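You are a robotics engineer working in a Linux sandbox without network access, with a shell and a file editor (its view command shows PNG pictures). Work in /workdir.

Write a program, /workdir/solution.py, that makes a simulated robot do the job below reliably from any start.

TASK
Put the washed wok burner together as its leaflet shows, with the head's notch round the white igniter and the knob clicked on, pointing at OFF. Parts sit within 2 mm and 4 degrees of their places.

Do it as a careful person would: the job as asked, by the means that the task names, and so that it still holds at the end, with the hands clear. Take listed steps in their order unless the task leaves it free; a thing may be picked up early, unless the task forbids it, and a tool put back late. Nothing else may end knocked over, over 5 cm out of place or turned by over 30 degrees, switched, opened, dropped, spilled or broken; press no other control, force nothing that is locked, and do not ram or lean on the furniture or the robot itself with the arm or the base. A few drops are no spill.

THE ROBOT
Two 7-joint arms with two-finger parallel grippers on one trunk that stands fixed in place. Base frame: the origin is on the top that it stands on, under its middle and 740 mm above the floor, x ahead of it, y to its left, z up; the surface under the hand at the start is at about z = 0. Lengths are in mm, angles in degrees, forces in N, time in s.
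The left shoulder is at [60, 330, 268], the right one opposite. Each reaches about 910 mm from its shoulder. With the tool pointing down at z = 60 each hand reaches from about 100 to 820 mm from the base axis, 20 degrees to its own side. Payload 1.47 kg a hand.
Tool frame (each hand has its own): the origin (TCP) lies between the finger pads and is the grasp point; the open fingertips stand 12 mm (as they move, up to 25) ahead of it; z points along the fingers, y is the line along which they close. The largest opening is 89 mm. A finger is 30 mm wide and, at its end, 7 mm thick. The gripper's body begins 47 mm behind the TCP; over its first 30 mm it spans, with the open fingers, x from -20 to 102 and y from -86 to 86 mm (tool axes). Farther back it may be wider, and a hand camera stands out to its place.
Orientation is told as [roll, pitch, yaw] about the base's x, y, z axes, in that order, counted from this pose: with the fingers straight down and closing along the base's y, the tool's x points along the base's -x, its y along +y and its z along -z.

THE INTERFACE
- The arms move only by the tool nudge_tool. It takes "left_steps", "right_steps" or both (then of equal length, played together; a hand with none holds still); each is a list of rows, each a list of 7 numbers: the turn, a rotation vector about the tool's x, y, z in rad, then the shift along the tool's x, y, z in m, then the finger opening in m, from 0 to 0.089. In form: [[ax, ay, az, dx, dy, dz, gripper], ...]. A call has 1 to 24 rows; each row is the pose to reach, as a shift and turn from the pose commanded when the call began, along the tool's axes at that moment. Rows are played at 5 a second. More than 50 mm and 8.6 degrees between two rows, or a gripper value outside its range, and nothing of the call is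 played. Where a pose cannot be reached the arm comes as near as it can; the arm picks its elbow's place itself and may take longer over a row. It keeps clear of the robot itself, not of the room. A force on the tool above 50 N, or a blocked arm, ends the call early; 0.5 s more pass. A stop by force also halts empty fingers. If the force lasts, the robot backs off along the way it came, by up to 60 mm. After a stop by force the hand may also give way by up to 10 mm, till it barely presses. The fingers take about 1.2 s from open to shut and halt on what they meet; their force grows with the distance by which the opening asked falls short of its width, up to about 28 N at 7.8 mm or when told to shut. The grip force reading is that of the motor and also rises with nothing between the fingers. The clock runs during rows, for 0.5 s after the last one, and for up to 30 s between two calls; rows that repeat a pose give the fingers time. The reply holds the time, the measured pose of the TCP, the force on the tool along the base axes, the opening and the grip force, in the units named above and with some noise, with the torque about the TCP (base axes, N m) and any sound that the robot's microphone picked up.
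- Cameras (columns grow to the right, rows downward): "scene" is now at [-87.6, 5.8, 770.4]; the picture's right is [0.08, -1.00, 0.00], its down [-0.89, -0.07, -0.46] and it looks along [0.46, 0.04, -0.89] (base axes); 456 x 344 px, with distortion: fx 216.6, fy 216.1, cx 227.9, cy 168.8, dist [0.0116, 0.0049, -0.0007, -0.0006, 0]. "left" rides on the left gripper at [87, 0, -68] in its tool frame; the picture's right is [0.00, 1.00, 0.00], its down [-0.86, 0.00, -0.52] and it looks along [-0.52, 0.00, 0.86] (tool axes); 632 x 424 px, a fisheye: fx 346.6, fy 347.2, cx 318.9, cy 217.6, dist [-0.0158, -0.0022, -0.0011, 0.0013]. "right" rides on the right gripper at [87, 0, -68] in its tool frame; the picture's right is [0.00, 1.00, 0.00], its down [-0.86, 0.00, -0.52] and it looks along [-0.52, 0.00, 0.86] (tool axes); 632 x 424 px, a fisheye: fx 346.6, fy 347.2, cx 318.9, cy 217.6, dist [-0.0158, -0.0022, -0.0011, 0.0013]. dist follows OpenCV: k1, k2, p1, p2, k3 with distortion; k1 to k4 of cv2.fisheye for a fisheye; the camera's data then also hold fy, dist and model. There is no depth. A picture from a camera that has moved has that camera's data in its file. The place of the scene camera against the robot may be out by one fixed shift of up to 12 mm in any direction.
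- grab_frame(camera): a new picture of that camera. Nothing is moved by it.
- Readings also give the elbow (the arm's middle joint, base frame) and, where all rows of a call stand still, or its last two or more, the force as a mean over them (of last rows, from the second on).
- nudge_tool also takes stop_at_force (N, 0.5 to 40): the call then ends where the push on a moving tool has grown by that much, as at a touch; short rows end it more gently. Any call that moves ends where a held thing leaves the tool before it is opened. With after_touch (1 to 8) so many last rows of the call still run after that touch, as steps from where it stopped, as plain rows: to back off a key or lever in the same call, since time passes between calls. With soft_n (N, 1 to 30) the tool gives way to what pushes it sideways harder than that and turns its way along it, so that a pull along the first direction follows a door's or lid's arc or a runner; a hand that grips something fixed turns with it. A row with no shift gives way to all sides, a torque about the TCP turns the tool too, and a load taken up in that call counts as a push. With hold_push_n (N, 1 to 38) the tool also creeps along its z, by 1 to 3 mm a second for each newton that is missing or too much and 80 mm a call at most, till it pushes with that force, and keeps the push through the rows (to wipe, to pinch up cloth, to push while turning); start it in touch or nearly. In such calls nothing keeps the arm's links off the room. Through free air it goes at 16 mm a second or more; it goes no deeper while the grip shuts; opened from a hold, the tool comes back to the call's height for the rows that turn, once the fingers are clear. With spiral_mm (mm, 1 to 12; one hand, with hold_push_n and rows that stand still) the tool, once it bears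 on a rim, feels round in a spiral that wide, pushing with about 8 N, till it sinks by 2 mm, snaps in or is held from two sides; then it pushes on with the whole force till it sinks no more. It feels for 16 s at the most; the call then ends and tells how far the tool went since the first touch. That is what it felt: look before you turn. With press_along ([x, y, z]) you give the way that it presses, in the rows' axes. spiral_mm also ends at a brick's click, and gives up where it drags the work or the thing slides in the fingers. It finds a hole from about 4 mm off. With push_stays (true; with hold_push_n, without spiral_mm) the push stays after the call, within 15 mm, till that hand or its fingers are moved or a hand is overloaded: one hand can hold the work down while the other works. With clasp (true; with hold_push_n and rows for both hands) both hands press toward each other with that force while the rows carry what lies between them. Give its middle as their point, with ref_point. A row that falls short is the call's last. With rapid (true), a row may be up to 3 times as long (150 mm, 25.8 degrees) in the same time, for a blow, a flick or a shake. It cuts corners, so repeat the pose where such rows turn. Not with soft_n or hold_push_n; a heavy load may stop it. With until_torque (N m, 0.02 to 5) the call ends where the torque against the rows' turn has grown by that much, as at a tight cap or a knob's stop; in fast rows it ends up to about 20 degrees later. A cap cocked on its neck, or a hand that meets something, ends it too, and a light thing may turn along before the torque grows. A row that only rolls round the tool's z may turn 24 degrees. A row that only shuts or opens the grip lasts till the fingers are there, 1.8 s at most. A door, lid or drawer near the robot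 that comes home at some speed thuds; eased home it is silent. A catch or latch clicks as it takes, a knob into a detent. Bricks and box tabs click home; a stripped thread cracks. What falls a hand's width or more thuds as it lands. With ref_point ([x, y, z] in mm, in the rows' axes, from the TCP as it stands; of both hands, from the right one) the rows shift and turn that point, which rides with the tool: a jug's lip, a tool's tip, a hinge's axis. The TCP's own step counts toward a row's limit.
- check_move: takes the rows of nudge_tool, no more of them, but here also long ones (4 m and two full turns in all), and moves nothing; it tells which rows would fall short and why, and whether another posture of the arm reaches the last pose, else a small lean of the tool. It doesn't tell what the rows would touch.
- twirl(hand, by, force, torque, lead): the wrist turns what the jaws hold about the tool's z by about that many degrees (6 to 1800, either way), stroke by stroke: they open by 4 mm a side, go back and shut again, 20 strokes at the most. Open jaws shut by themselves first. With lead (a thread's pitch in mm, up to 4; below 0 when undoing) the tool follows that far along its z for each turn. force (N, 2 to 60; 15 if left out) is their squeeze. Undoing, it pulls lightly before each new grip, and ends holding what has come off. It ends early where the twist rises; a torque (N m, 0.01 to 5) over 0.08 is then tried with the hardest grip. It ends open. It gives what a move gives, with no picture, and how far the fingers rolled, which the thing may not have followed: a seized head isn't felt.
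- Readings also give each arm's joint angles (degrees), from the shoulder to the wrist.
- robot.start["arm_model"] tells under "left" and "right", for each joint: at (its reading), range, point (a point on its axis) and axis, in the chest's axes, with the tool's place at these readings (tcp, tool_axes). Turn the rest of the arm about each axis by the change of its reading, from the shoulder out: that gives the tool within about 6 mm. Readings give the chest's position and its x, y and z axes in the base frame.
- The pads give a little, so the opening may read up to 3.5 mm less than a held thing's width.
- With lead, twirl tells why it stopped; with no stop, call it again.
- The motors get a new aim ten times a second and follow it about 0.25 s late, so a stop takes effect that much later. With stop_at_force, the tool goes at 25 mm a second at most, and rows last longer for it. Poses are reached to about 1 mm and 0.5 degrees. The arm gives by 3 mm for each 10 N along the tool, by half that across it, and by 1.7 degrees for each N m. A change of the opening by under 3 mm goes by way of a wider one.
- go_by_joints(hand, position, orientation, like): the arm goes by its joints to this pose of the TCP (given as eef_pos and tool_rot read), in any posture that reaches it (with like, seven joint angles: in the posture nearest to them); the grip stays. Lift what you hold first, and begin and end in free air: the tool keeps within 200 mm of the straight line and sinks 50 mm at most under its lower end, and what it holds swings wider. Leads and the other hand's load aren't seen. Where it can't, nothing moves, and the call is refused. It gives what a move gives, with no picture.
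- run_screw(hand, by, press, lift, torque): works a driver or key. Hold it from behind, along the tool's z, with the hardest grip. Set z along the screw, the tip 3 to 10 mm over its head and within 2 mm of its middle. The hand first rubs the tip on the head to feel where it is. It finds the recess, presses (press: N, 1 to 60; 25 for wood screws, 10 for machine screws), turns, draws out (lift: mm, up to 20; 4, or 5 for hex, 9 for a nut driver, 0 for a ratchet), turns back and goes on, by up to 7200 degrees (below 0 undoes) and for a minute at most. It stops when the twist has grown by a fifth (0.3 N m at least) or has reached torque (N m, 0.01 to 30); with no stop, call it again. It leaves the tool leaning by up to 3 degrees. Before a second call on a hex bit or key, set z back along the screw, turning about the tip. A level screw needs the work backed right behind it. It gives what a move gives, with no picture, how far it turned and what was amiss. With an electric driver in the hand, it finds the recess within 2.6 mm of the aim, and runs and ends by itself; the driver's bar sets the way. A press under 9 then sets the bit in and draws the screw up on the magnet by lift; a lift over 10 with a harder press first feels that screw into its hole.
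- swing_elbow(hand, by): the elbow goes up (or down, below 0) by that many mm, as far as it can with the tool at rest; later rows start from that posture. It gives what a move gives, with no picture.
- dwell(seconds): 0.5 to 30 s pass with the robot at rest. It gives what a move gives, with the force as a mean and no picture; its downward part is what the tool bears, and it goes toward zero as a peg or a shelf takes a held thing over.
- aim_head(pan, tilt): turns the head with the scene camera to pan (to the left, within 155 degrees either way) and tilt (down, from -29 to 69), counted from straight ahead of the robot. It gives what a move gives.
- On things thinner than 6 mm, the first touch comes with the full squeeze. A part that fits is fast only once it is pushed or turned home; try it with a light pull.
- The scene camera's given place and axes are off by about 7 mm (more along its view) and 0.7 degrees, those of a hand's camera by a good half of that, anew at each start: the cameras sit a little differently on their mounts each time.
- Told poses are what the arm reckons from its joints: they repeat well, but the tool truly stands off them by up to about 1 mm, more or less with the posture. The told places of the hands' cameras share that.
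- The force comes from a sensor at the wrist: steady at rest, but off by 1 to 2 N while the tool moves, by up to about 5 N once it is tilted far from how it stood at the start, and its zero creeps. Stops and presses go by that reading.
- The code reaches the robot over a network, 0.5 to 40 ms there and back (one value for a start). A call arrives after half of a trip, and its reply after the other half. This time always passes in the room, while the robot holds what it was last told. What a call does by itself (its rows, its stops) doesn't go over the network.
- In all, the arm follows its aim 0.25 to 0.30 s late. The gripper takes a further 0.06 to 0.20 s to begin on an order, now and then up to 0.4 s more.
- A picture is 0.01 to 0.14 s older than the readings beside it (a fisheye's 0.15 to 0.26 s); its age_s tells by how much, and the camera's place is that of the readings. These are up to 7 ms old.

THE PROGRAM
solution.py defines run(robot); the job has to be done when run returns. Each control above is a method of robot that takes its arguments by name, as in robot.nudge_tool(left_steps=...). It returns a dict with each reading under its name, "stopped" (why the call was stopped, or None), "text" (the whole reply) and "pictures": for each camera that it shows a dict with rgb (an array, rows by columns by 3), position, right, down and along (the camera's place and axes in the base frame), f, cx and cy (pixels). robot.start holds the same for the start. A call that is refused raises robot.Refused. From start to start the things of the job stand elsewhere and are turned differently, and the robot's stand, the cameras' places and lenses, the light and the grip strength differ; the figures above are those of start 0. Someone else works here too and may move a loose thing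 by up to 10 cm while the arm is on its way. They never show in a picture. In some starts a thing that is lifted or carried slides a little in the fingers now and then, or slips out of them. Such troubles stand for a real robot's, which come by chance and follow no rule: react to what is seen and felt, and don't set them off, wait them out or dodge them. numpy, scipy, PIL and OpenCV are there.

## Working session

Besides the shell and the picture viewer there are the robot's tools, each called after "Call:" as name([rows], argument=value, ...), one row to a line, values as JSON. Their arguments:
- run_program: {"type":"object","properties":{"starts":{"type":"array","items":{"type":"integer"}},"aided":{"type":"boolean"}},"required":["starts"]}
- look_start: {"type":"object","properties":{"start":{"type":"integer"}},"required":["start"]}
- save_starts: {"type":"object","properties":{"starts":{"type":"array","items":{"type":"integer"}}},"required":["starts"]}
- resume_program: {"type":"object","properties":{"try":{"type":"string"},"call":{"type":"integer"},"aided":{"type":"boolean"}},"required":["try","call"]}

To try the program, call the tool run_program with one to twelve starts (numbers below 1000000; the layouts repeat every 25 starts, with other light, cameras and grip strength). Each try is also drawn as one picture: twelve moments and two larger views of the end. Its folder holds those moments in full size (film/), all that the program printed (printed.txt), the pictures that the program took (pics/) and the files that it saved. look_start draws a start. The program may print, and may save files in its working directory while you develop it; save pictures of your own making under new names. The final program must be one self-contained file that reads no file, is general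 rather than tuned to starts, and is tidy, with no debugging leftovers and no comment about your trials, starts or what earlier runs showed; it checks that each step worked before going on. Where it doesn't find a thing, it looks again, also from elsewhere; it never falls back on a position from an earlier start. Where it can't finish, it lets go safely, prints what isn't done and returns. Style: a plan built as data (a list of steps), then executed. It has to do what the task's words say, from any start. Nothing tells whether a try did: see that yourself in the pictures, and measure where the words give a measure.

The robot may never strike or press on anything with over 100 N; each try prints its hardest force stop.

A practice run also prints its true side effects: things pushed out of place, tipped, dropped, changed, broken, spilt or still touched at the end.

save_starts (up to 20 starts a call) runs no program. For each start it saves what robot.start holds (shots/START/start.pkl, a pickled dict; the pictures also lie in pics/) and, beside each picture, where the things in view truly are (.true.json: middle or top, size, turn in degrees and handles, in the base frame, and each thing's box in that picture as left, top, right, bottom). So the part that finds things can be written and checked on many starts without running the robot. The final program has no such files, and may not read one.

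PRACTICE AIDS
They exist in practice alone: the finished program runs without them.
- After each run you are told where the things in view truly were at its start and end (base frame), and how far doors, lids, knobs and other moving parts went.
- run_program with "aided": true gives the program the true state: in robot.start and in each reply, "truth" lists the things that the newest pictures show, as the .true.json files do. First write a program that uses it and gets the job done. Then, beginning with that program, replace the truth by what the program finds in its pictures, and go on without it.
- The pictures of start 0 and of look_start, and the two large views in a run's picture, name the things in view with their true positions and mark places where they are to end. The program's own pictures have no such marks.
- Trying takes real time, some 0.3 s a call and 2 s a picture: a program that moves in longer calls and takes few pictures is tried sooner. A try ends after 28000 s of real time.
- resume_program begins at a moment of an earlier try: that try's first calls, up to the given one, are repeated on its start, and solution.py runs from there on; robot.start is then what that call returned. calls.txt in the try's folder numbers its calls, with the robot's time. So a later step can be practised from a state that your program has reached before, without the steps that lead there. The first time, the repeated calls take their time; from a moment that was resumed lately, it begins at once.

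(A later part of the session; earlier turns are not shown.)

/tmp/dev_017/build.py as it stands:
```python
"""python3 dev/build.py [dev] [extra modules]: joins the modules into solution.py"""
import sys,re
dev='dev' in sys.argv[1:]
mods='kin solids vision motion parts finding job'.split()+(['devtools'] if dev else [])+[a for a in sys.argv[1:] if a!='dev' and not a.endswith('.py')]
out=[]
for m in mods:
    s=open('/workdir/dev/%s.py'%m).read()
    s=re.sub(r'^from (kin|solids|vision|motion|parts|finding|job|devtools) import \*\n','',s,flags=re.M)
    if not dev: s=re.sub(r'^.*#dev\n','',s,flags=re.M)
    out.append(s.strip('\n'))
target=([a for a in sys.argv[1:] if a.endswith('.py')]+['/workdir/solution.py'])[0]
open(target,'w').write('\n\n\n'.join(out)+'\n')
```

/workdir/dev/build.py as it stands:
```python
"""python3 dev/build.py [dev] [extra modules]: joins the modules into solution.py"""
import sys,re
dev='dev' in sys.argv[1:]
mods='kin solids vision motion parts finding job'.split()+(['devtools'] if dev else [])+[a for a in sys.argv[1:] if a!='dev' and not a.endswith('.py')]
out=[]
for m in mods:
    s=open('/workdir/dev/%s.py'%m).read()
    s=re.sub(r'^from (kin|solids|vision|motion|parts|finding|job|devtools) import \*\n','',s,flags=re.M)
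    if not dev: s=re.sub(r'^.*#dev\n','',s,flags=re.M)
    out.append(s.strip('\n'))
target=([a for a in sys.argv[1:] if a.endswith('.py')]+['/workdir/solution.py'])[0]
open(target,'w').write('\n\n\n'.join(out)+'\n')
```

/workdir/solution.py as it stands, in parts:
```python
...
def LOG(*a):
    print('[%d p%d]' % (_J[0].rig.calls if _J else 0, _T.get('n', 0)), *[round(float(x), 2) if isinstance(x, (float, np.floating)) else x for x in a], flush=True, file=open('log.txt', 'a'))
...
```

Call:
run_program(starts=[76,67,82,59,64,65,66,75,52,53,54,55], aided=true)

```text
start 76: the program ran to its end; ended at 591 s after 392 calls; force stops 0; side effects: none; picture: runs/027_start76/film.png
truly, at the start (base frame, mm): wok burner body middle [343.0, 94.0, 44.0], turned -90.0 degrees; drip pan middle [425.0, -137.0, 17.0], turned -88.0 degrees; burner head middle [259.0, -132.0, 26.0], turned 2.0 degrees; large brass flame ring middle [210.0, 532.0, 16.0], turned -19.0 degrees; black ring cover middle [175.0, 367.0, 11.0], turned 93.0 degrees; small brass flame crown middle [468.0, 364.0, 17.0], turned 165.0 degrees; small black burner cap middle [300.0, 312.0, 14.0], turned -7.0 degrees; square iron grate middle [504.0, 519.0, 32.0], turned 165.0 degrees; iron wok ring middle [452.0, -393.0, 24.0], turned -58.0 degrees; gas knob middle [263.0, -219.0, 23.0], turned -152.0 degrees; grate board middle [367.0, 432.0, 5.0], turned -91.0 degrees; burner board middle [358.0, -228.0, 5.0], turned -88.0 degrees; wok burner leaflet middle [642.0, 90.0, 133.0], turned -90.0 degrees
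truly, at the end (base frame, mm): wok burner body middle [343.0, 94.0, 44.0], turned -90.0 degrees; drip pan middle [361.0, 94.0, 63.0], turned -117.0 degrees; burner head middle [360.0, 94.0, 72.0], turned -89.0 degrees; large brass flame ring middle [361.0, 95.0, 84.0], turned -34.0 degrees; black ring cover middle [361.0, 95.0, 89.0], turned 177.0 degrees; small brass flame crown middle [361.0, 94.0, 85.0], turned 105.0 degrees; small black burner cap middle [361.0, 95.0, 92.0], turned -51.0 degrees; square iron grate middle [360.0, 94.0, 83.0], turned 90.0 degrees; iron wok ring middle [360.0, 95.0, 118.0], turned 0.0 degrees; gas knob middle [238.0, 33.0, 71.0], turned -90.0 degrees
Trying again with the brass flame crown, as it slipped out of the fingers.

start 67: the program ran to its end; ended at 562 s after 371 calls; force stops 0; side effects: none; picture: runs/027_start67/film.png
truly, at the start (base frame, mm): wok burner body middle [299.0, 30.0, 44.0], turned -90.0 degrees; drip pan middle [405.0, -211.0, 17.0], turned -90.0 degrees; burner head middle [222.0, -230.0, 26.0], turned 10.0 degrees; large brass flame ring middle [329.0, 368.0, 16.0], turned 40.0 degrees; black ring cover middle [181.0, 318.0, 11.0], turned 178.0 degrees; small brass flame crown middle [203.0, 180.0, 13.0], turned -177.0 degrees; small black burner cap middle [400.0, 203.0, 14.0], turned -137.0 degrees; square iron grate middle [526.0, 457.0, 32.0], turned -101.0 degrees; iron wok ring middle [491.0, -413.0, 24.0], turned -46.0 degrees; gas knob middle [288.0, -361.0, 23.0], turned 10.0 degrees; wok burner leaflet middle [648.0, 57.0, 133.0], turned -90.0 degrees; burner board middle [334.0, -299.0, 5.0], turned -90.0 degrees; grate board middle [372.0, 355.0, 5.0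], turned -90.0 degrees
truly, at the end (base frame, mm): wok burner body middle [299.0, 30.0, 44.0], turned -90.0 degrees; drip pan middle [316.0, 30.0, 63.0], turned -151.0 degrees; burner head middle [317.0, 29.0, 72.0], turned -90.0 degrees; large brass flame ring middle [317.0, 30.0, 84.0], turned 53.0 degrees; black ring cover middle [317.0, 29.0, 89.0], turned -62.0 degrees; small brass flame crown middle [318.0, 30.0, 85.0], turned 91.0 degrees; small black burner cap middle [317.0, 30.0, 92.0], turned -123.0 degrees; square iron grate middle [317.0, 29.0, 83.0], turned 180.0 degrees; iron wok ring middle [317.0, 30.0, 118.0], turned -91.0 degrees; gas knob middle [193.0, -29.0, 71.0], turned -90.0 degrees

start 82: the program ran to its end; ended at 723 s after 461 calls; force stops 0; side effects: none; picture: runs/027_start82/film.png
truly, at the start (base frame, mm): wok burner body middle [277.0, -61.0, 44.0], turned -91.0 degrees; drip pan middle [419.0, -317.0, 17.0], turned -99.0 degrees; burner head middle [226.0, -304.0, 26.0], turned 76.0 degrees; large brass flame ring middle [204.0, 387.0, 15.0], turned -31.0 degrees; black ring cover middle [178.0, 249.0, 12.0], turned 178.0 degrees; small brass flame crown middle [165.0, 93.0, 8.0], turned -172.0 degrees; small black burner cap middle [485.0, 185.0, 14.0], turned 130.0 degrees; square iron grate middle [452.0, 406.0, 32.0], turned 165.0 degrees; iron wok ring middle [477.0, -528.0, 24.0], turned 51.0 degrees; gas knob middle [281.0, -512.0, 23.0], turned 98.0 degrees; burner board middle [335.0, -393.0, 5.0], turned -99.0 degrees; grate board middle [356.0, 250.0, 5.0], turned -89.0 degrees; wok burner leaflet middle [642.0, -4.0, 133.0], turned -88.0 degrees
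truly, at the end (base frame, mm): wok burner body middle [277.0, -61.0, 44.0], turned -91.0 degrees; drip pan middle [294.0, -61.0, 63.0], turned -55.0 degrees; burner head middle [294.0, -61.0, 72.0], turned -91.0 degrees; large brass flame ring middle [295.0, -61.0, 84.0], turned -17.0 degrees; black ring cover middle [295.0, -60.0, 89.0], turned 113.0 degrees; small brass flame crown middle [294.0, -61.0, 85.0], turned -112.0 degrees; small black burner cap middle [294.0, -62.0, 92.0], turned 54.0 degrees; square iron grate middle [294.0, -61.0, 83.0], turned 89.0 degrees; iron wok ring middle [294.0, -61.0, 118.0], turned 89.0 degrees; gas knob middle [171.0, -120.0, 71.0], turned -90.0 degrees
Trying again with the burner head, as it slipped out of the fingers.
Trying again with the brass flame ring, as it slipped out of the fingers.
Trying again with the black ring cover, as it slipped out of the fingers.

start 59: the program ran to its end; ended at 579 s after 396 calls; force stops 0; side effects: none; picture: runs/027_start59/film.png
truly, at the start (base frame, mm): wok burner body middle [347.0, 133.0, 44.0], turned -89.0 degrees; drip pan middle [415.0, -98.0, 17.0], turned -90.0 degrees; burner head middle [235.0, -120.0, 26.0], turned 66.0 degrees; large brass flame ring middle [208.0, 639.0, 15.0], turned -90.0 degrees; black ring cover middle [171.0, 475.0, 11.0], turned -141.0 degrees; small brass flame crown middle [438.0, 443.0, 17.0], turned -92.0 degrees; small black burner cap middle [250.0, 331.0, 14.0], turned 89.0 degrees; square iron grate middle [377.0, 595.0, 37.0], turned 103.0 degrees; iron wok ring middle [395.0, -337.0, 24.0], turned -112.0 degrees; gas knob middle [209.0, -307.0, 23.0], turned 37.0 degrees; wok burner leaflet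 middle [637.0, 51.0, 133.0], turned -91.0 degrees; burner board middle [345.0, -186.0, 5.0], turned -90.0 degrees; grate board middle [356.0, 502.0, 5.0], turned -89.0 degrees
truly, at the end (base frame, mm): wok burner body middle [347.0, 133.0, 44.0], turned -89.0 degrees; drip pan middle [365.0, 134.0, 63.0], turned -104.0 degrees; burner head middle [365.0, 134.0, 72.0], turned -88.0 degrees; large brass flame ring middle [365.0, 134.0, 84.0], turned -148.0 degrees; black ring cover middle [365.0, 134.0, 89.0], turned 159.0 degrees; small brass flame crown middle [365.0, 134.0, 85.0], turned -121.0 degrees; small black burner cap middle [366.0, 134.0, 92.0], turned 0.0 degrees; square iron grate middle [364.0, 134.0, 83.0], turned 1.0 degrees; iron wok ring middle [364.0, 134.0, 118.0], turned -89.0 degrees; gas knob middle [243.0, 72.0, 71.0], turned -87.0 degrees

start 64: the program ran to its end; ended at 539 s after 362 calls; force stops 0; side effects: none; picture: runs/027_start64/film.png
truly, at the start (base frame, mm): wok burner body middle [318.0, -54.0, 44.0], turned -94.0 degrees; drip pan middle [399.0, -303.0, 17.0], turned -91.0 degrees; burner head middle [62.0, -142.0, 17.0], turned -88.0 degrees; large brass flame ring middle [157.0, 457.0, 7.0], turned 56.0 degrees; black ring cover middle [206.0, 225.0, 13.0], turned -115.0 degrees; small brass flame crown middle [206.0, 345.0, 15.0], turned 100.0 degrees; small black burner cap middle [492.0, 134.0, 14.0], turned -45.0 degrees; square iron grate middle [481.0, 344.0, 32.0], turned -133.0 degrees; iron wok ring middle [423.0, -558.0, 24.0], turned 73.0 degrees; gas knob middle [282.0, -411.0, 23.0], turned 89.0 degrees; wok burner leaflet middle [646.0, -3.0, 133.0], turned -90.0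 degrees; grate board middle [372.0, 255.0, 5.0], turned -90.0 degrees; burner board middle [327.0, -389.0, 5.0], turned -91.0 degrees
truly, at the end (base frame, mm): wok burner body middle [318.0, -54.0, 44.0], turned -94.0 degrees; drip pan middle [336.0, -56.0, 63.0], turned -93.0 degrees; burner head middle [335.0, -55.0, 72.0], turned -94.0 degrees; large brass flame ring middle [336.0, -55.0, 84.0], turned 154.0 degrees; black ring cover middle [336.0, -55.0, 89.0], turned 31.0 degrees; small black burner cap middle [336.0, -56.0, 92.0], turned -64.0 degrees; square iron grate middle [336.0, -55.0, 83.0], turned 176.0 degrees; iron wok ring middle [336.0, -55.0, 118.0], turned 177.0 degrees; gas knob middle [209.0, -108.0, 71.0], turned -92.0 degrees

start 65: the program ran to its end; ended at 576 s after 393 calls; force stops 0; side effects: none; picture: runs/027_start65/film.png
truly, at the start (base frame, mm): wok burner body middle [328.0, 126.0, 44.0], turned -89.0 degrees; drip pan middle [442.0, -87.0, 17.0], turned -90.0 degrees; burner head middle [289.0, -151.0, 26.0], turned -88.0 degrees; large brass flame ring middle [173.0, 627.0, 13.0], turned -169.0 degrees; black ring cover middle [156.0, 480.0, 12.0], turned 174.0 degrees; small brass flame crown middle [328.0, 436.0, 17.0], turned 89.0 degrees; small black burner cap middle [442.0, 397.0, 14.0], turned -78.0 degrees; square iron grate middle [448.0, 589.0, 32.0], turned -28.0 degrees; iron wok ring middle [438.0, -363.0, 22.0], turned -3.0 degrees; gas knob middle [155.0, -255.0, 14.0], turned 74.0 degrees; burner board middle [372.0, -175.0, 5.0], turned -90.0 degrees; grate board middle [338.0, 497.0, 5.0], turned -96.0 degrees; wok burner leaflet middle [644.0, 193.0, 133.0],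 turned -90.0 degrees
truly, at the end (base frame, mm): wok burner body middle [328.0, 126.0, 44.0], turned -89.0 degrees; drip pan middle [346.0, 126.0, 63.0], turned -151.0 degrees; burner head middle [345.0, 126.0, 72.0], turned -90.0 degrees; large brass flame ring middle [346.0, 126.0, 84.0], turned 9.0 degrees; black ring cover middle [346.0, 126.0, 89.0], turned 87.0 degrees; small black burner cap middle [346.0, 126.0, 92.0], turned 163.0 degrees; square iron grate middle [345.0, 127.0, 83.0], turned -179.0 degrees; iron wok ring middle [346.0, 127.0, 118.0], turned 1.0 degrees; gas knob middle [224.0, 64.0, 71.0], turned -90.0 degrees

start 66: the program ran to its end; ended at 626 s after 426 calls; force stops 0; side effects: none; picture: runs/027_start66/film.png
truly, at the start (base frame, mm): wok burner body middle [315.0, 126.0, 44.0], turned -91.0 degrees; drip pan middle [416.0, -121.0, 17.0], turned -91.0 degrees; burner head middle [210.0, -182.0, 26.0], turned -90.0 degrees; large brass flame ring middle [160.0, 615.0, 12.0], turned 97.0 degrees; black ring cover middle [171.0, 478.0, 11.0], turned -164.0 degrees; small brass flame crown middle [205.0, 371.0, 17.0], turned -51.0 degrees; small black burner cap middle [417.0, 335.0, 14.0], turned -76.0 degrees; square iron grate middle [495.0, 603.0, 32.0], turned 64.0 degrees; iron wok ring middle [357.0, -332.0, 24.0], turned 85.0 degrees; gas knob middle [222.0, -276.0, 23.0], turned -67.0 degrees; wok burner leaflet middle [643.0, 127.0, 133.0], turned -89.0 degrees; burner board middle [345.0, -208.0, 5.0], turned -91.0 degrees; grate board middle [351.0, 502.0, 5.0], turned -90.0 degrees
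truly, at the end (base frame, mm): wok burner body middle [315.0, 126.0, 44.0], turned -91.0 degrees; drip pan middle [333.0, 125.0, 63.0], turned -92.0 degrees; burner head middle [332.0, 126.0, 72.0], turned -90.0 degrees; large brass flame ring middle [332.0, 126.0, 84.0], turned -54.0 degrees; black ring cover middle [332.0, 125.0, 89.0], turned 178.0 degrees; small brass flame crown middle [333.0, 126.0, 85.0], turned -8.0 degrees; small black burner cap middle [332.0, 127.0, 92.0], turned -153.0 degrees; square iron grate middle [333.0, 126.0, 83.0], turned 89.0 degrees; iron wok ring middle [332.0, 126.0, 118.0], turned 89.0 degrees; gas knob middle [209.0, 67.0, 71.0], turned -90.0 degrees
Trying again with the brass flame ring, as it slipped out of the fingers.
Trying again with the black ring cover, as it slipped out of the fingers.
Trying again with the gas knob, as the fingers missed it.

start 75: the program ran to its end; ended at 529 s after 355 calls; force stops 0; side effects: none; picture: runs/027_start75/film.png
truly, at the start (base frame, mm): wok burner body middle [331.0, 40.0, 44.0], turned -90.0 degrees; drip pan middle [442.0, -187.0, 17.0], turned -90.0 degrees; burner head middle [107.0, -115.0, 17.0], turned 74.0 degrees; large brass flame ring middle [232.0, 538.0, 12.0], turned 12.0 degrees; black ring cover middle [182.0, 285.0, 11.0], turned -1.0 degrees; small brass flame crown middle [237.0, 430.0, 17.0], turned -120.0 degrees; small black burner cap middle [470.0, 195.0, 14.0], turned 46.0 degrees; square iron grate middle [494.0, 457.0, 32.0], turned 137.0 degrees; iron wok ring middle [389.0, -439.0, 24.0], turned -31.0 degrees; gas knob middle [123.0, -220.0, 14.0], turned -26.0 degrees; burner board middle [372.0, -275.0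, 5.0], turned -90.0 degrees; grate board middle [372.0, 355.0, 5.0], turned -90.0 degrees; wok burner leaflet middle [642.0, 40.0, 133.0], turned -90.0 degrees
truly, at the end (base frame, mm): wok burner body middle [331.0, 40.0, 44.0], turned -90.0 degrees; drip pan middle [349.0, 40.0, 63.0], turned -136.0 degrees; burner head middle [350.0, 40.0, 72.0], turned -90.0 degrees; large brass flame ring middle [350.0, 40.0, 84.0], turned 13.0 degrees; black ring cover middle [349.0, 40.0, 89.0], turned 33.0 degrees; small black burner cap middle [349.0, 40.0, 92.0], turned -29.0 degrees; square iron grate middle [348.0, 41.0, 83.0], turned 90.0 degrees; iron wok ring middle [349.0, 41.0, 118.0], turned 0.0 degrees; gas knob middle [226.0, -20.0, 71.0], turned -90.0 degrees

start 52: the program ran to its end; ended at 563 s after 369 calls; force stops 0; side effects: none; picture: runs/027_start52/film.png
truly, at the start (base frame, mm): wok burner body middle [299.0, -4.0, 44.0], turned -90.0 degrees; drip pan middle [345.0, -239.0, 17.0], turned -132.0 degrees; burner head middle [146.0, -197.0, 22.0], turned 4.0 degrees; large brass flame ring middle [240.0, 332.0, 16.0], turned -2.0 degrees; black ring cover middle [152.0, 198.0, 13.0], turned 138.0 degrees; small brass flame crown middle [347.0, 160.0, 17.0], turned -54.0 degrees; small black burner cap middle [452.0, 186.0, 14.0], turned -115.0 degrees; square iron grate middle [428.0, 360.0, 32.0], turned -84.0 degrees; iron wok ring middle [395.0, -510.0, 23.0], turned -57.0 degrees; gas knob middle [203.0, -419.0, 23.0], turned 155.0 degrees; burner board middle [322.0, -325.0, 5.0], turned -90.0 degrees; wok burner leaflet middle [592.0, -10.0, 133.0], turned -90.0 degrees; grate board middle [322.0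, 305.0, 5.0], turned -90.0 degrees
truly, at the end (base frame, mm): wok burner body middle [299.0, -4.0, 44.0], turned -90.0 degrees; drip pan middle [316.0, -4.0, 63.0], turned -164.0 degrees; burner head middle [316.0, -3.0, 72.0], turned -91.0 degrees; large brass flame ring middle [316.0, -3.0, 84.0], turned -3.0 degrees; black ring cover middle [317.0, -3.0, 89.0], turned -147.0 degrees; small brass flame crown middle [317.0, -3.0, 85.0], turned -23.0 degrees; small black burner cap middle [317.0, -3.0, 92.0], turned 170.0 degrees; square iron grate middle [316.0, -3.0, 83.0], turned -90.0 degrees; iron wok ring middle [317.0, -4.0, 118.0], turned 90.0 degrees; gas knob middle [193.0, -63.0, 71.0], turned -91.0 degrees

start 53: the program ran to its end; ended at 576 s after 379 calls; force stops 0; side effects: none; picture: runs/027_start53/film.png
truly, at the start (base frame, mm): wok burner body middle [294.0, 33.0, 44.0], turned -86.0 degrees; drip pan middle [376.0, -213.0, 17.0], turned -85.0 degrees; burner head middle [190.0, -186.0, 26.0], turned -94.0 degrees; large brass flame ring middle [198.0, 530.0, 12.0], turned 58.0 degrees; black ring cover middle [216.0, 305.0, 14.0], turned -34.0 degrees; small brass flame crown middle [247.0, 200.0, 17.0], turned 10.0 degrees; small black burner cap middle [339.0, 220.0, 14.0], turned -159.0 degrees; square iron grate middle [479.0, 421.0, 32.0], turned -100.0 degrees; iron wok ring middle [412.0, -424.0, 24.0], turned 117.0 degrees; gas knob middle [255.0, -362.0, 23.0], turned 11.0 degrees; burner board middle [314.0, -307.0, 5.0], turned -85.0 degrees; wok burner leaflet middle [641.0, -1.0, 133.0], turned -88.0 degrees; grate board middle [351.0, 341.0, 5.0], turned -89.0 degrees
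truly, at the end (base frame, mm): wok burner body middle [294.0, 33.0, 44.0], turned -86.0 degrees; drip pan middle [311.0, 34.0, 63.0], turned -22.0 degrees; burner head middle [311.0, 34.0, 72.0], turned -85.0 degrees; large brass flame ring middle [311.0, 33.0, 84.0], turned 0.0 degrees; black ring cover middle [311.0, 34.0, 89.0], turned -57.0 degrees; small brass flame crown middle [312.0, 34.0, 85.0], turned 12.0 degrees; small black burner cap middle [312.0, 34.0, 92.0], turned 158.0 degrees; square iron grate middle [311.0, 34.0, 83.0], turned -86.0 degrees; iron wok ring middle [312.0, 35.0, 118.0], turned -176.0 degrees; gas knob middle [192.0, -33.0, 71.0], turned -86.0 degrees
Trying again with the drip pan, as it slipped out of the fingers.
Trying again with the burner head, as the fingers missed it.
Trying again with the wok ring, as it slipped out of the fingers.

start 54: the program ran to its end; ended at 577 s after 393 calls; force stops 0; side effects: none; picture: runs/027_start54/film.png
truly, at the start (base frame, mm): wok burner body middle [302.0, 184.0, 44.0], turned -87.0 degrees; drip pan middle [408.0, -60.0, 17.0], turned -84.0 degrees; burner head middle [262.0, -128.0, 26.0], turned -171.0 degrees; large brass flame ring middle [239.0, 640.0, 16.0], turned -45.0 degrees; black ring cover middle [203.0, 486.0, 14.0], turned 135.0 degrees; small brass flame crown middle [258.0, 369.0, 17.0], turned -138.0 degrees; small black burner cap middle [451.0, 344.0, 14.0], turned -101.0 degrees; square iron grate middle [506.0, 537.0, 32.0], turned 151.0 degrees; iron wok ring middle [513.0, -284.0, 21.0], turned -96.0 degrees; gas knob middle [204.0, -256.0, 23.0], turned 93.0 degrees; wok burner leaflet middle [643.0, 197.0, 133.0],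 turned -89.0 degrees; burner board middle [348.0, -155.0, 5.0], turned -84.0 degrees; grate board middle [360.0, 502.0, 5.0], turned -89.0 degrees
truly, at the end (base frame, mm): wok burner body middle [302.0, 184.0, 44.0], turned -87.0 degrees; drip pan middle [319.0, 185.0, 63.0], turned -95.0 degrees; burner head middle [319.0, 185.0, 72.0], turned -87.0 degrees; large brass flame ring middle [320.0, 185.0, 84.0], turned 166.0 degrees; black ring cover middle [320.0, 185.0, 89.0], turned 153.0 degrees; small black burner cap middle [321.0, 185.0, 92.0], turned -82.0 degrees; square iron grate middle [319.0, 184.0, 83.0], turned 93.0 degrees; iron wok ring middle [320.0, 185.0, 118.0], turned 3.0 degrees; gas knob middle [200.0, 118.0, 71.0], turned -87.0 degrees
Trying again with the wok ring, as the fingers missed it.

start 55: the program ran to its end; ended at 527 s after 355 calls; force stops 0; side effects: none; picture: runs/027_start55/film.png
truly, at the start (base frame, mm): wok burner body middle [345.0, 92.0, 44.0], turned -91.0 degrees; drip pan middle [442.0, -137.0, 17.0], turned -90.0 degrees; burner head middle [196.0, -122.0, 22.0], turned -110.0 degrees; large brass flame ring middle [262.0, 559.0, 16.0], turned -54.0 degrees; black ring cover middle [204.0, 299.0, 13.0], turned 82.0 degrees; small brass flame crown middle [250.0, 423.0, 17.0], turned -176.0 degrees; small black burner cap middle [348.0, 274.0, 14.0], turned 66.0 degrees; square iron grate middle [496.0, 484.0, 32.0], turned 107.0 degrees; iron wok ring middle [439.0, -407.0, 23.0], turned 147.0 degrees; gas knob middle [247.0, -247.0, 23.0], turned 175.0 degrees; wok burner leaflet middle [646.0, 54.0, 133.0], turned -91.0 degrees; grate board middle [372.0, 405.0, 5.0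], turned -90.0 degrees; burner board middle [372.0, -225.0, 5.0], turned -90.0 degrees
truly, at the end (base frame, mm): wok burner body middle [345.0, 92.0, 44.0], turned -91.0 degrees; drip pan middle [363.0, 91.0, 63.0], turned -107.0 degrees; burner head middle [363.0, 92.0, 72.0], turned -91.0 degrees; large brass flame ring middle [363.0, 92.0, 84.0], turned -177.0 degrees; black ring cover middle [363.0, 92.0, 89.0], turned 79.0 degrees; small black burner cap middle [363.0, 92.0, 92.0], turned 18.0 degrees; square iron grate middle [362.0, 92.0, 83.0], turned 89.0 degrees; iron wok ring middle [363.0, 92.0, 118.0], turned 179.0 degrees; gas knob middle [238.0, 35.0, 71.0], turned -91.0 degrees
```

```bash
cd /workdir; grep -c "draw out" runs/027_*/log.txt | tr '\n' ' '; echo; for s in 76 82 66 53 54; do echo "#### $s"; grep -B7 -A3 "TROUBLE" runs/027_start$s/log.txt | grep -vE "burner \[|entry|felt" | cut -c1-175; done
```

```text
runs/027_start52/log.txt:0 runs/027_start53/log.txt:0 runs/027_start54/log.txt:0 runs/027_start55/log.txt:0 runs/027_start59/log.txt:1 runs/027_start64/log.txt:1 runs/027_start65/log.txt:1 runs/027_start66/log.txt:1 runs/027_start67/log.txt:1 runs/027_start75/log.txt:1 runs/027_start76/log.txt:1 runs/027_start82/log.txt:2 
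#### 76
[207 p42]   recognise brass flame crown 1 0.66 at [468.5 364.5   8.7] t0.3 y-0.0 | ERR [ 0.5  0.4 -0.3] yaw 0.0 true tilt 0
[207 p42]   choose left cost 2.7 hold cost 0.0 up 0.0 yaw 120 tilt 0
[210 p43]   recognise brass flame crown 2 0.64 at [468.5 364.9   8.9] t0.4 y0.0 | ERR [ 0.4  0.9 -0.1] yaw 0.0 true tilt 0
[210 p43]   choose left cost 2.7 hold cost 0.0 up 0.0 yaw 120 tilt 0
[213 p43]   down [-0.2   0.1   0.35 -0.19  0.01  0.1 ]
[214 p43]   gripped 32.6 34
[216 p43] EXTRA {'heard': 'thud'}
[218 p44] TROUBLE it slipped out of the fingers
[220 p44] == brass flame crown 220 343.1
[220 p44]   choose left cost 3.4 hold cost 0.0 up 0.0 yaw -120 tilt 0
[223 p45]   recognise brass flame crown 1 0.77 at [486.4 375.3   8.8] t0.2 y-0.0 | ERR [ 0.4  0.3 -0.2] yaw 0.0 true tilt 0
#### 82
[86 p21]   choose left cost 3.1 hold cost 0.0 up 0.0 yaw -157 tilt 0
[89 p22]   recognise burner head 2 0.64 at [ 226.7 -304.8    9.1] t0.3 y-13.7 | ERR [ 0.6 -0.7  0.1] yaw 0.3 true tilt 0
[89 p22]   choose left cost 3.1 hold cost 0.0 up 0.0 yaw -158 tilt 0
[92 p22]   down [-0.42 -0.25  0.34  0.12 -0.11 -0.06]
[93 p22]   gripped 19.4 20
[97 p23]   held 0.59 change [ 0.07 -0.45 -0.62 -0.1   0.   -0.29] at [ 227.  -304.7  103.4] t0.2 y-13.9 | ERR [-0.1 -0.6 -0.6] yaw 0.1 true tilt 0
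[99 p23] STOPPED go_by_joints stopped (left hand): the held thing left the tool; the commanded pose is now the measured one
[99 p23] TROUBLE it slipped out of the fingers
[101 p23] == burner head 101 169.5
[101 p23]   choose right cost 1.2 hold cost 0.0 up 0.0 yaw -37 tilt 0
[106 p24]   recognise burner head 1 0.68 at [ 308.6 -109.2   60.9] t6.1 y-171.8 | ERR [2.  0.  0.8] yaw 0.2 true tilt 6
--
[168 p33]   recognise brass flame ring 1 0.84 at [254.  358.9   8.8] t0.3 y0.7 | ERR [ 1.  -0.  -0.7] yaw 0.0 true tilt 0
[168 p33]   choose left cost 8.8 hold cost 0.0 up 0.0 yaw 106 tilt 0
[172 p34]   recognise brass flame ring 2 0.8 at [253.9 358.8   8.9] t0.3 y0.7 | ERR [ 0.8 -0.1 -0.6] yaw 0.0 true tilt 0
[172 p34]   choose left cost 8.6 hold cost 0.0 up 0.0 yaw 106 tilt 0
[175 p34]   down [-0.55  0.04 -0.33 -0.22  0.27 -0.03]
[176 p34]   gripped 10.8 11.1
[178 p34] STOPPED nudge_tool stopped in row 8 (left hand): the held thing left the tool; the commanded pose is now the measured one
[178 p34] TROUBLE it slipped out of the fingers
[181 p34] == brass flame ring 181 303.0
[181 p34]   choose right cost 9.1 hold cost 0.0 up 0.0 yaw -164 tilt 0
[185 p35]   recognise brass flame ring 1 0.82 at [257.4 359.9   8.9] t0.3 y0.7 | ERR [ 1.4 -0.  -0.6] yaw 0.0 true tilt 0
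--
[235 p43]   choose right cost 6.5 hold cost 0.0 up 0.0 yaw -165 tilt 0
[238 p44]   recognise black ring cover 2 0.87 at [227.8 219.5   9.1] t0.1 y-0.4 | ERR [ 0.8 -0.5  0.1] yaw 0.0 true tilt 0
[238 p44]   choose right cost 6.4 hold cost 0.0 up 0.0 yaw -165 tilt 0
[241 p44]   down [ 0.14 -0.2   0.01  0.   -0.27 -0.04]
[242 p44]   gripped 15.8 15.8
[246 p45]   held 0.83 change [ 1.8  -0.25 -2.62 -0.74 -1.48  0.  ] at [229.1 218.1 104.1] t1.7 y-0.3 | ERR [ 1.  -0.8  0.1] yaw 0.0 true tilt 2
[247 p45] STOPPED go_by_joints stopped (right hand): the held thing left the tool; the commanded pose is now the measured one
[247 p45] TROUBLE it slipped out of the fingers
[249 p45] == black ring cover 249 410.7
[249 p45]   choose right cost 3.6 hold cost 0.0 up 0.0 yaw -165 tilt 2
[252 p46]   recognise black ring cover 1 0.08 at [298.2   3.1  89. ] t0.0 y44.8 | ERR [-36.8 -97.9  80. ] yaw 0.0 true tilt 0
#### 66
[129 p30]   recognise brass flame ring 1 0.81 at [160.8 615.7   5.3] t7.0 y0.3 | ERR [ 0.   0.7 -0.2] yaw 0.0 true tilt 7
[129 p30]   choose left cost 6.6 hold cost 0.0 up 0.0 yaw -135 tilt 7
[133 p31]   recognise brass flame ring 2 0.81 at [160.7 615.9   5.6] t6.5 y0.3 | ERR [-0.   0.9  0. ] yaw 0.0 true tilt 7
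[133 p31]   choose left cost 6.6 hold cost 0.0 up 0.0 yaw -135 tilt 7
[136 p31]   down [-0.52 -0.16  0.08 -0.1   0.18 -0.18]
[137 p31]   gripped 11.2 11.1
[139 p31] STOPPED nudge_tool stopped in row 4 (left hand): the held thing left the tool; the commanded pose is now the measured one
[139 p31] TROUBLE it slipped out of the fingers
[143 p31] == brass flame ring 143 224.2
[143 p31]   choose left cost 7.3 hold cost 0.0 up 0.0 yaw -60 tilt 7
[146 p32]   recognise brass flame ring 1 0.86 at [160.8 614.8   5.7] t6.7 y0.1 | ERR [-1.   0.8  0.2] yaw 0.0 true tilt 7
--
[176 p38]   recognise black ring cover 1 0.82 at [171.2 478.8   7.2] t7.5 y0.3 | ERR [-0.4  0.8  1.1] yaw 0.0 true tilt 7
[176 p38]   choose left cost 10.0 hold cost 4.0 up 0.0 yaw -45 tilt 6
[179 p39]   recognise black ring cover 2 0.82 at [171.  478.9   6.9] t7.3 y0.0 | ERR [-0.7  0.9  0.8] yaw 0.0 true tilt 7
[179 p39]   choose left cost 10.0 hold cost 4.0 up 0.0 yaw -45 tilt 6
[182 p39]   down [-0.08  0.2   0.12 -0.08 -0.18 -0.2 ]
[183 p39]   gripped 16.4 15.8
[183 p39]   draw out 55 0 [ 0.69  0.72 -0.  ] 21.69
[185 p39] TROUBLE it slipped out of the fingers
[189 p39] == black ring cover 189 288.0
[189 p39]   choose left cost 6.9 hold cost 0.0 up 0.0 yaw 165 tilt 7
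[192 p40]   recognise black ring cover 1 0.88 at [198.  506.8   9.3] t0.1 y0.0 | ERR [0.  0.7 0.3] yaw 0.0 true tilt 0
--
[365 p74]   search gas knob 0.41 at [ 219.9 -274.1    8.8] t0.3 y20.6 | ERR [-2.   2.  -0.2] yaw -2.4 true tilt 0
[368 p75]   recognise gas knob 1 0.8 at [ 221.3 -275.6    9.5] t0.4 y21.8 | ERR [-0.8  0.4  0.5] yaw -1.2 true tilt 0
[368 p75]   choose left cost 2.4 hold cost 0.0 up 0.0 yaw -158 tilt 0
[374 p76]   recognise gas knob 2 0.8 at [ 221.6 -275.6    9.6] t0.5 y22.3 | ERR [-0.5  0.4  0.6] yaw -0.7 true tilt 0
[374 p76]   choose left cost 2.2 hold cost 0.0 up 0.0 yaw -158 tilt 0
[377 p76]   down [ 0.28 -0.31 -0.04 -0.13 -0.28  0.07]
[378 p76]   gripped 0.0 11.9
[378 p76] TROUBLE the fingers missed it
[382 p76] == gas knob 382 561.2
[382 p76]   choose left cost 6.7 hold cost 4.0 up 0.0 yaw 82 tilt 0
[385 p77]   recognise gas knob 1 0.78 at [ 225.6 -348.     9.9] t0.4 y21.3 | ERR [-0.4  0.   0.9] yaw -1.7 true tilt 0
#### 53
[55 p15]   recognise drip pan 1 0.74 at [ 374.8 -212.4    9. ] t0.1 y-0.0 | ERR [-1.2  0.6 -0.5] yaw 0.0 true tilt 0
[55 p15]   choose right cost 0.2 hold cost 0.0 up 0.0 yaw -105 tilt 0
[58 p16]   recognise drip pan 2 0.67 at [ 375.1 -212.5    9.2] t0.1 y0.0 | ERR [-0.9  0.5 -0.3] yaw 0.0 true tilt 0
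[58 p16]   choose right cost 0.2 hold cost 0.0 up 0.0 yaw -105 tilt 0
[61 p16]   down [-0.08 -0.2  -0.02  0.1  -0.1   0.  ]
[62 p16]   gripped 4.4 4.3
[64 p16] STOPPED nudge_tool stopped in row 8 (right hand): the held thing left the tool; the commanded pose is now the measured one
[64 p16] TROUBLE it slipped out of the fingers
[66 p16] == drip pan 66 117.9
[66 p16]   choose right cost 0.6 hold cost 0.0 up 0.0 yaw -135 tilt 0
[69 p17]   recognise drip pan 1 0.63 at [ 363.8 -211.     9.2] t0.4 y-0.0 | ERR [-0.3  0.1 -0.3] yaw 0.0 true tilt 0
--
[102 p24]   choose left cost 1.7 hold cost 0.0 up 0.0 yaw 23 tilt 1
[108 p25]   recognise burner head 1 0.65 at [ 189.5 -187.     9.3] t0.1 y174.4 | ERR [-0.4 -1.   0.3] yaw -1.6 true tilt 0
[108 p25]   choose left cost 1.6 hold cost 0.0 up 0.0 yaw 21 tilt 0
[111 p26]   recognise burner head 2 0.66 at [ 189.4 -186.7    9.4] t0.1 y174.9 | ERR [-0.6 -0.7  0.4] yaw -1.1 true tilt 0
[111 p26]   choose left cost 1.6 hold cost 0.0 up 0.0 yaw 22 tilt 0
[114 p26]   down [-0.17 -0.09 -0.12 -0.15 -0.07  0.19]
[115 p26]   gripped 0.0 20
[115 p26] TROUBLE the fingers missed it
[119 p26] == burner head 119 193.4
[119 p26]   choose left cost 5.1 hold cost 0.0 up 0.0 yaw -23 tilt 0
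[122 p27]   recognise burner head 1 0.83 at [ 240.3 -271.4    9.1] t0.3 y172.5 | ERR [-1.8 -0.5  0.1] yaw -0.5 true tilt 0
--
[308 p64]   recognise wok ring 1 0.9 at [ 412.2 -424.     9.4] t0.1 y27.3 | ERR [ 0.2 -0.1  0.4] yaw 0.3 true tilt 0
[308 p64]   choose right cost 2.9 hold cost 0.0 up 0.0 yaw -125 tilt 0
[311 p65]   recognise wok ring 2 0.89 at [ 412.3 -424.2    9.4] t0.1 y27.4 | ERR [ 0.3 -0.2  0.4] yaw 0.4 true tilt 0
[311 p65]   choose right cost 2.9 hold cost 0.0 up 0.0 yaw -125 tilt 0
[314 p65]   down [-0.24  0.2  -0.15  0.09 -0.02  0.09]
[315 p65]   gripped 6.4 6.6
[317 p65] STOPPED nudge_tool stopped in row 8 (right hand): the held thing left the tool; the commanded pose is now the measured one
[317 p65] TROUBLE it slipped out of the fingers
[320 p65] == wok ring 320 481.6
[320 p65]   choose right cost 3.6 hold cost 0.0 up 0.0 yaw 179 tilt 1
[323 p66]   recognise wok ring 1 0.87 at [ 408.2 -420.6    9.1] t0.1 y27.7 | ERR [-0.8  0.4  0.1] yaw -0.3 true tilt 0
#### 54
[312 p69]   choose right cost 3.2 hold cost 0.0 up 0.0 yaw -124 tilt 5
[317 p70]   recognise wok ring 1 0.88 at [ 510.8 -283.4    6.7] t5.2 y-6.1 | ERR [-1.  -0.1  0.6] yaw -0.1 true tilt 6
[317 p70]   choose right cost 3.2 hold cost 0.0 up 0.0 yaw -141 tilt 5
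[320 p71]   recognise wok ring 2 0.87 at [ 510.6 -283.5    6.6] t5.4 y-6.0 | ERR [-1.2 -0.1  0.5] yaw 0.0 true tilt 6
[320 p71]   choose right cost 3.1 hold cost 0.0 up 0.0 yaw -141 tilt 5
[323 p71]   down [ 0.39 -0.39  0.09 -0.13 -0.07  0.11]
[324 p71]   gripped 0.0 6.6
[324 p71] TROUBLE the fingers missed it
[328 p71] == wok ring 328 475.7
[328 p71]   choose right cost 3.5 hold cost 0.0 up 0.0 yaw 146 tilt 5
[331 p72]   recognise wok ring 1 0.89 at [ 607.5 -288.9    0.3] t0.4 y-0.0 | ERR [-0.6  0.1  0.3] yaw -0.0 true tilt 0
```

```bash
cd /workdir && python3 dev/build.py && wc solution.py && python3 - <<'E'
import ast,re,collections
s=open('solution.py').read(); t=ast.parse(s)
print('long lines',[(i+1,len(l)) for i,l in enumerate(s.split('\n')) if len(l)>125])
names=collections.Counter(re.findall(r'[A-Za-z_]\w*',s))
defs=set()
for n in ast.walk(t):
    if isinstance(n,(ast.FunctionDef,ast.ClassDef)): defs.add(n.name)
    if isinstance(n,ast.Name) and isinstance(n.ctx,ast.Store): defs.add(n.id)
    if isinstance(n,ast.Attribute) and isinstance(n.ctx,ast.Store): defs.add(n.attr)
    if isinstance(n,ast.alias): defs.add(n.asname or n.name)
print('once',[d for d in defs if names[d]==1])
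loads={n.attr for n in ast.walk(t) if isinstance(n,ast.Attribute) and isinstance(n.ctx,ast.Load)}
print('attrs never read',{n.attr for n in ast.walk(t) if isinstance(n,ast.Attribute) and isinstance(n.ctx,ast.Store)}-loads)
for f in ast.walk(t):
    if isinstance(f,ast.FunctionDef):
        st={n.id for n in ast.walk(f) if isinstance(n,ast.Name) and isinstance(n.ctx,ast.Store)}|{a.arg for a in f.args.args}
        ld={n.id for n in ast.walk(f) if isinstance(n,ast.Name) and isinstance(n.ctx,ast.Load)}
        u=st-ld-{'_','self'}
        if u: print('unused in',f.name,u)
print(re.findall(r'.*(?:LOG|truth|open\(|#dev|start \d|trial).*',s))
E
head -12 solution.py
```

```text
 1625 10396 84651 solution.py
long lines [(567, 128), (785, 126), (874, 131), (894, 134), (1003, 129), (1060, 129), (1087, 128), (1305, 126), (1338, 131), (1515, 126), (1544, 127), (1550, 127)]
once ['brighter', 'run', 'title']
attrs never read {'brighter'}
unused in run {'title'}
unused in put_on {'part'}
[]
import heapq
from contextlib import suppress
from itertools import cycle, product

import cv2
import numpy as np
from scipy import ndimage
from scipy.optimize import least_squares
from scipy.spatial.transform import Rotation

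# ---------------------------------------------------------------- poses
```

```bash
cd /workdir && awk 'length>120{print FILENAME":"FNR": "$0}' dev/{kin,solids,vision,motion,parts,finding,job}.py | grep -v '#dev'
```

```text
dev/solids.py:8:     """An upright prism (outline: convex corners, anticlockwise) or drum (outline: a radius), less cuts right through it."""
dev/vision.py:127:         change = np.einsum('hnac,nac->hn', self.view.gradients[row, column], normal[:, :, None] * self.change[every, None])
dev/motion.py:50:                   for angle in (0, 180) for x, inner, outer, back, front in ((16.5, 1.5, 10, 40, -1.5), (20, 1.5, 42, 90, 36))])
dev/motion.py:91:         self.last_choice = self.tool    # the hold last planned, which the next plan keeps to if nothing speaks against it
dev/motion.py:183:         strain += (np.maximum(0, 14 - self.chain.margin(found)) / 7) ** 2 + (np.maximum(0, 22 - abs(found[:, 5])) / 10) ** 2
dev/motion.py:268:         count = int(np.clip(np.ceil(max(np.linalg.norm(twist[:3]) / step, np.degrees(np.linalg.norm(twist[3:])) / 4)), 1, 24))
dev/parts.py:41:             [box(-153.5, 102.5, -108.5, 108.5, -50, -2.2, RED), tube(37.8, 40.2, 0, 6, STEEL), tube(40.2, 41.5, 0, 3, STEEL),
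dev/parts.py:44:             + [box(-8.3, 8.3, -8.3, 8.3, 0, 5.7, STEEL, q @ shift(80, 80), [box(-5.7, 5.7, -5.7, 5.7, 0, 5.7)]) for q in QUARTERS],
dev/parts.py:56: CAP = Part('black burner cap', IRON, [Solid(21.5, 5, 8.4, IRON), tube(18.5, 21.5, 0, 5, IRON)], 7, tilts=(16,), spacing=1.2)
dev/parts.py:64:                 + [Solid([(58, 17.2), (64.9, 17.2), (64.9, 29.5), (62.5, 29.5)], -2.9, 2.9, IRON, q @ turn(0, 90)) for q in QUARTERS],
dev/parts.py:88:     return [Hold(place @ turn(2, angle) @ shift(0, radius, height) @ turn(2, flip), width, slack, lean, pry, cost + risk)
dev/finding.py:20:         scores.append((inside / (shown + 0.01) - outside / (round_it + 0.01)) * ramp(np.minimum(shown, round_it), 0.2, 0.8))
dev/finding.py:58:         tips = [pivot @ turn(0, x) @ turn(1, y) @ inverse(pivot) for x, y in product((-14, -7, 0, 7, 14), (-24, -12, 0, 12, 24))]
dev/finding.py:105:     return max((refit([view], body, doubt(8, 2), [], COARSE) for body in likeliest), key=lambda entry: entry[1])[0].frame
dev/finding.py:115:         return np.r_[(np.array(gaps) / doubt(1, 0.4)).ravel(), x[:6] / doubt(8, 1), x[6:] / doubt((50, 50, 0.3), (0.1, 0.1, 10))]
dev/job.py:18:     return Thing(Shape([Solid([(0, 0), (200, 0), (200, 270), (95, 270)], -300, 300, HIDDEN, turn(0, 90))]), shift(foot, middle))
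dev/job.py:28:                        for hand in self.hands.values()] + [Thing(Shape([Solid(55, 0, 60), Solid(30, 0, 700)]), shift(10))]
dev/job.py:173:         tops = {0.0} | {round(f[2, 3] + p.height) for p, f in self.fitted.items() if np.hypot(x, y) < p.radius + part.foot}
dev/job.py:242:         return next((up for up in np.arange(0, most + 0.1, 0.5) if hand_gap(things, shift(z=up) @ tool, widths) > room), None)
dev/job.py:275:             avoided = sum(8 / (1 + (np.linalg.norm(tool[:3] - other[:3], axis=0) @ (1.5, 1.5, 0, 0.04)) ** 2) for other in shunned)
dev/job.py:408:             fit([view], [([thing], part.doubt((0.5, 0.5, 0.01), 0.01, 0.5)) for part, thing in zip(self.fitted, things[1:])],
dev/job.py:427:         return np.array([np.hypot(*off[:2, 3]), off[2, 3], tilt_of(off), abs(wrap(yaw_of(off), period)) if period else 0])
dev/job.py:453:             drop = self.leeway(self.assembly(body), tool_at(0), (hand.width, hand.width + RELEASE), SEAT_ROOM, MOST_DROP)
dev/job.py:460:             good = self.misfit(fitting, inverse(body) @ hand.tool @ hand.held) < (limit, max(drop + 1.2, 2.6), 3, limit + 0.8)
dev/job.py:491:         """Tells whether a part that was let go sits in its place, seen first from the hand above it, then from other sides."""
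dev/job.py:497:             views.append(self.close_view(part, self.body @ fitting.seat, facing + aside) if aside or not hand else hand.look())
```

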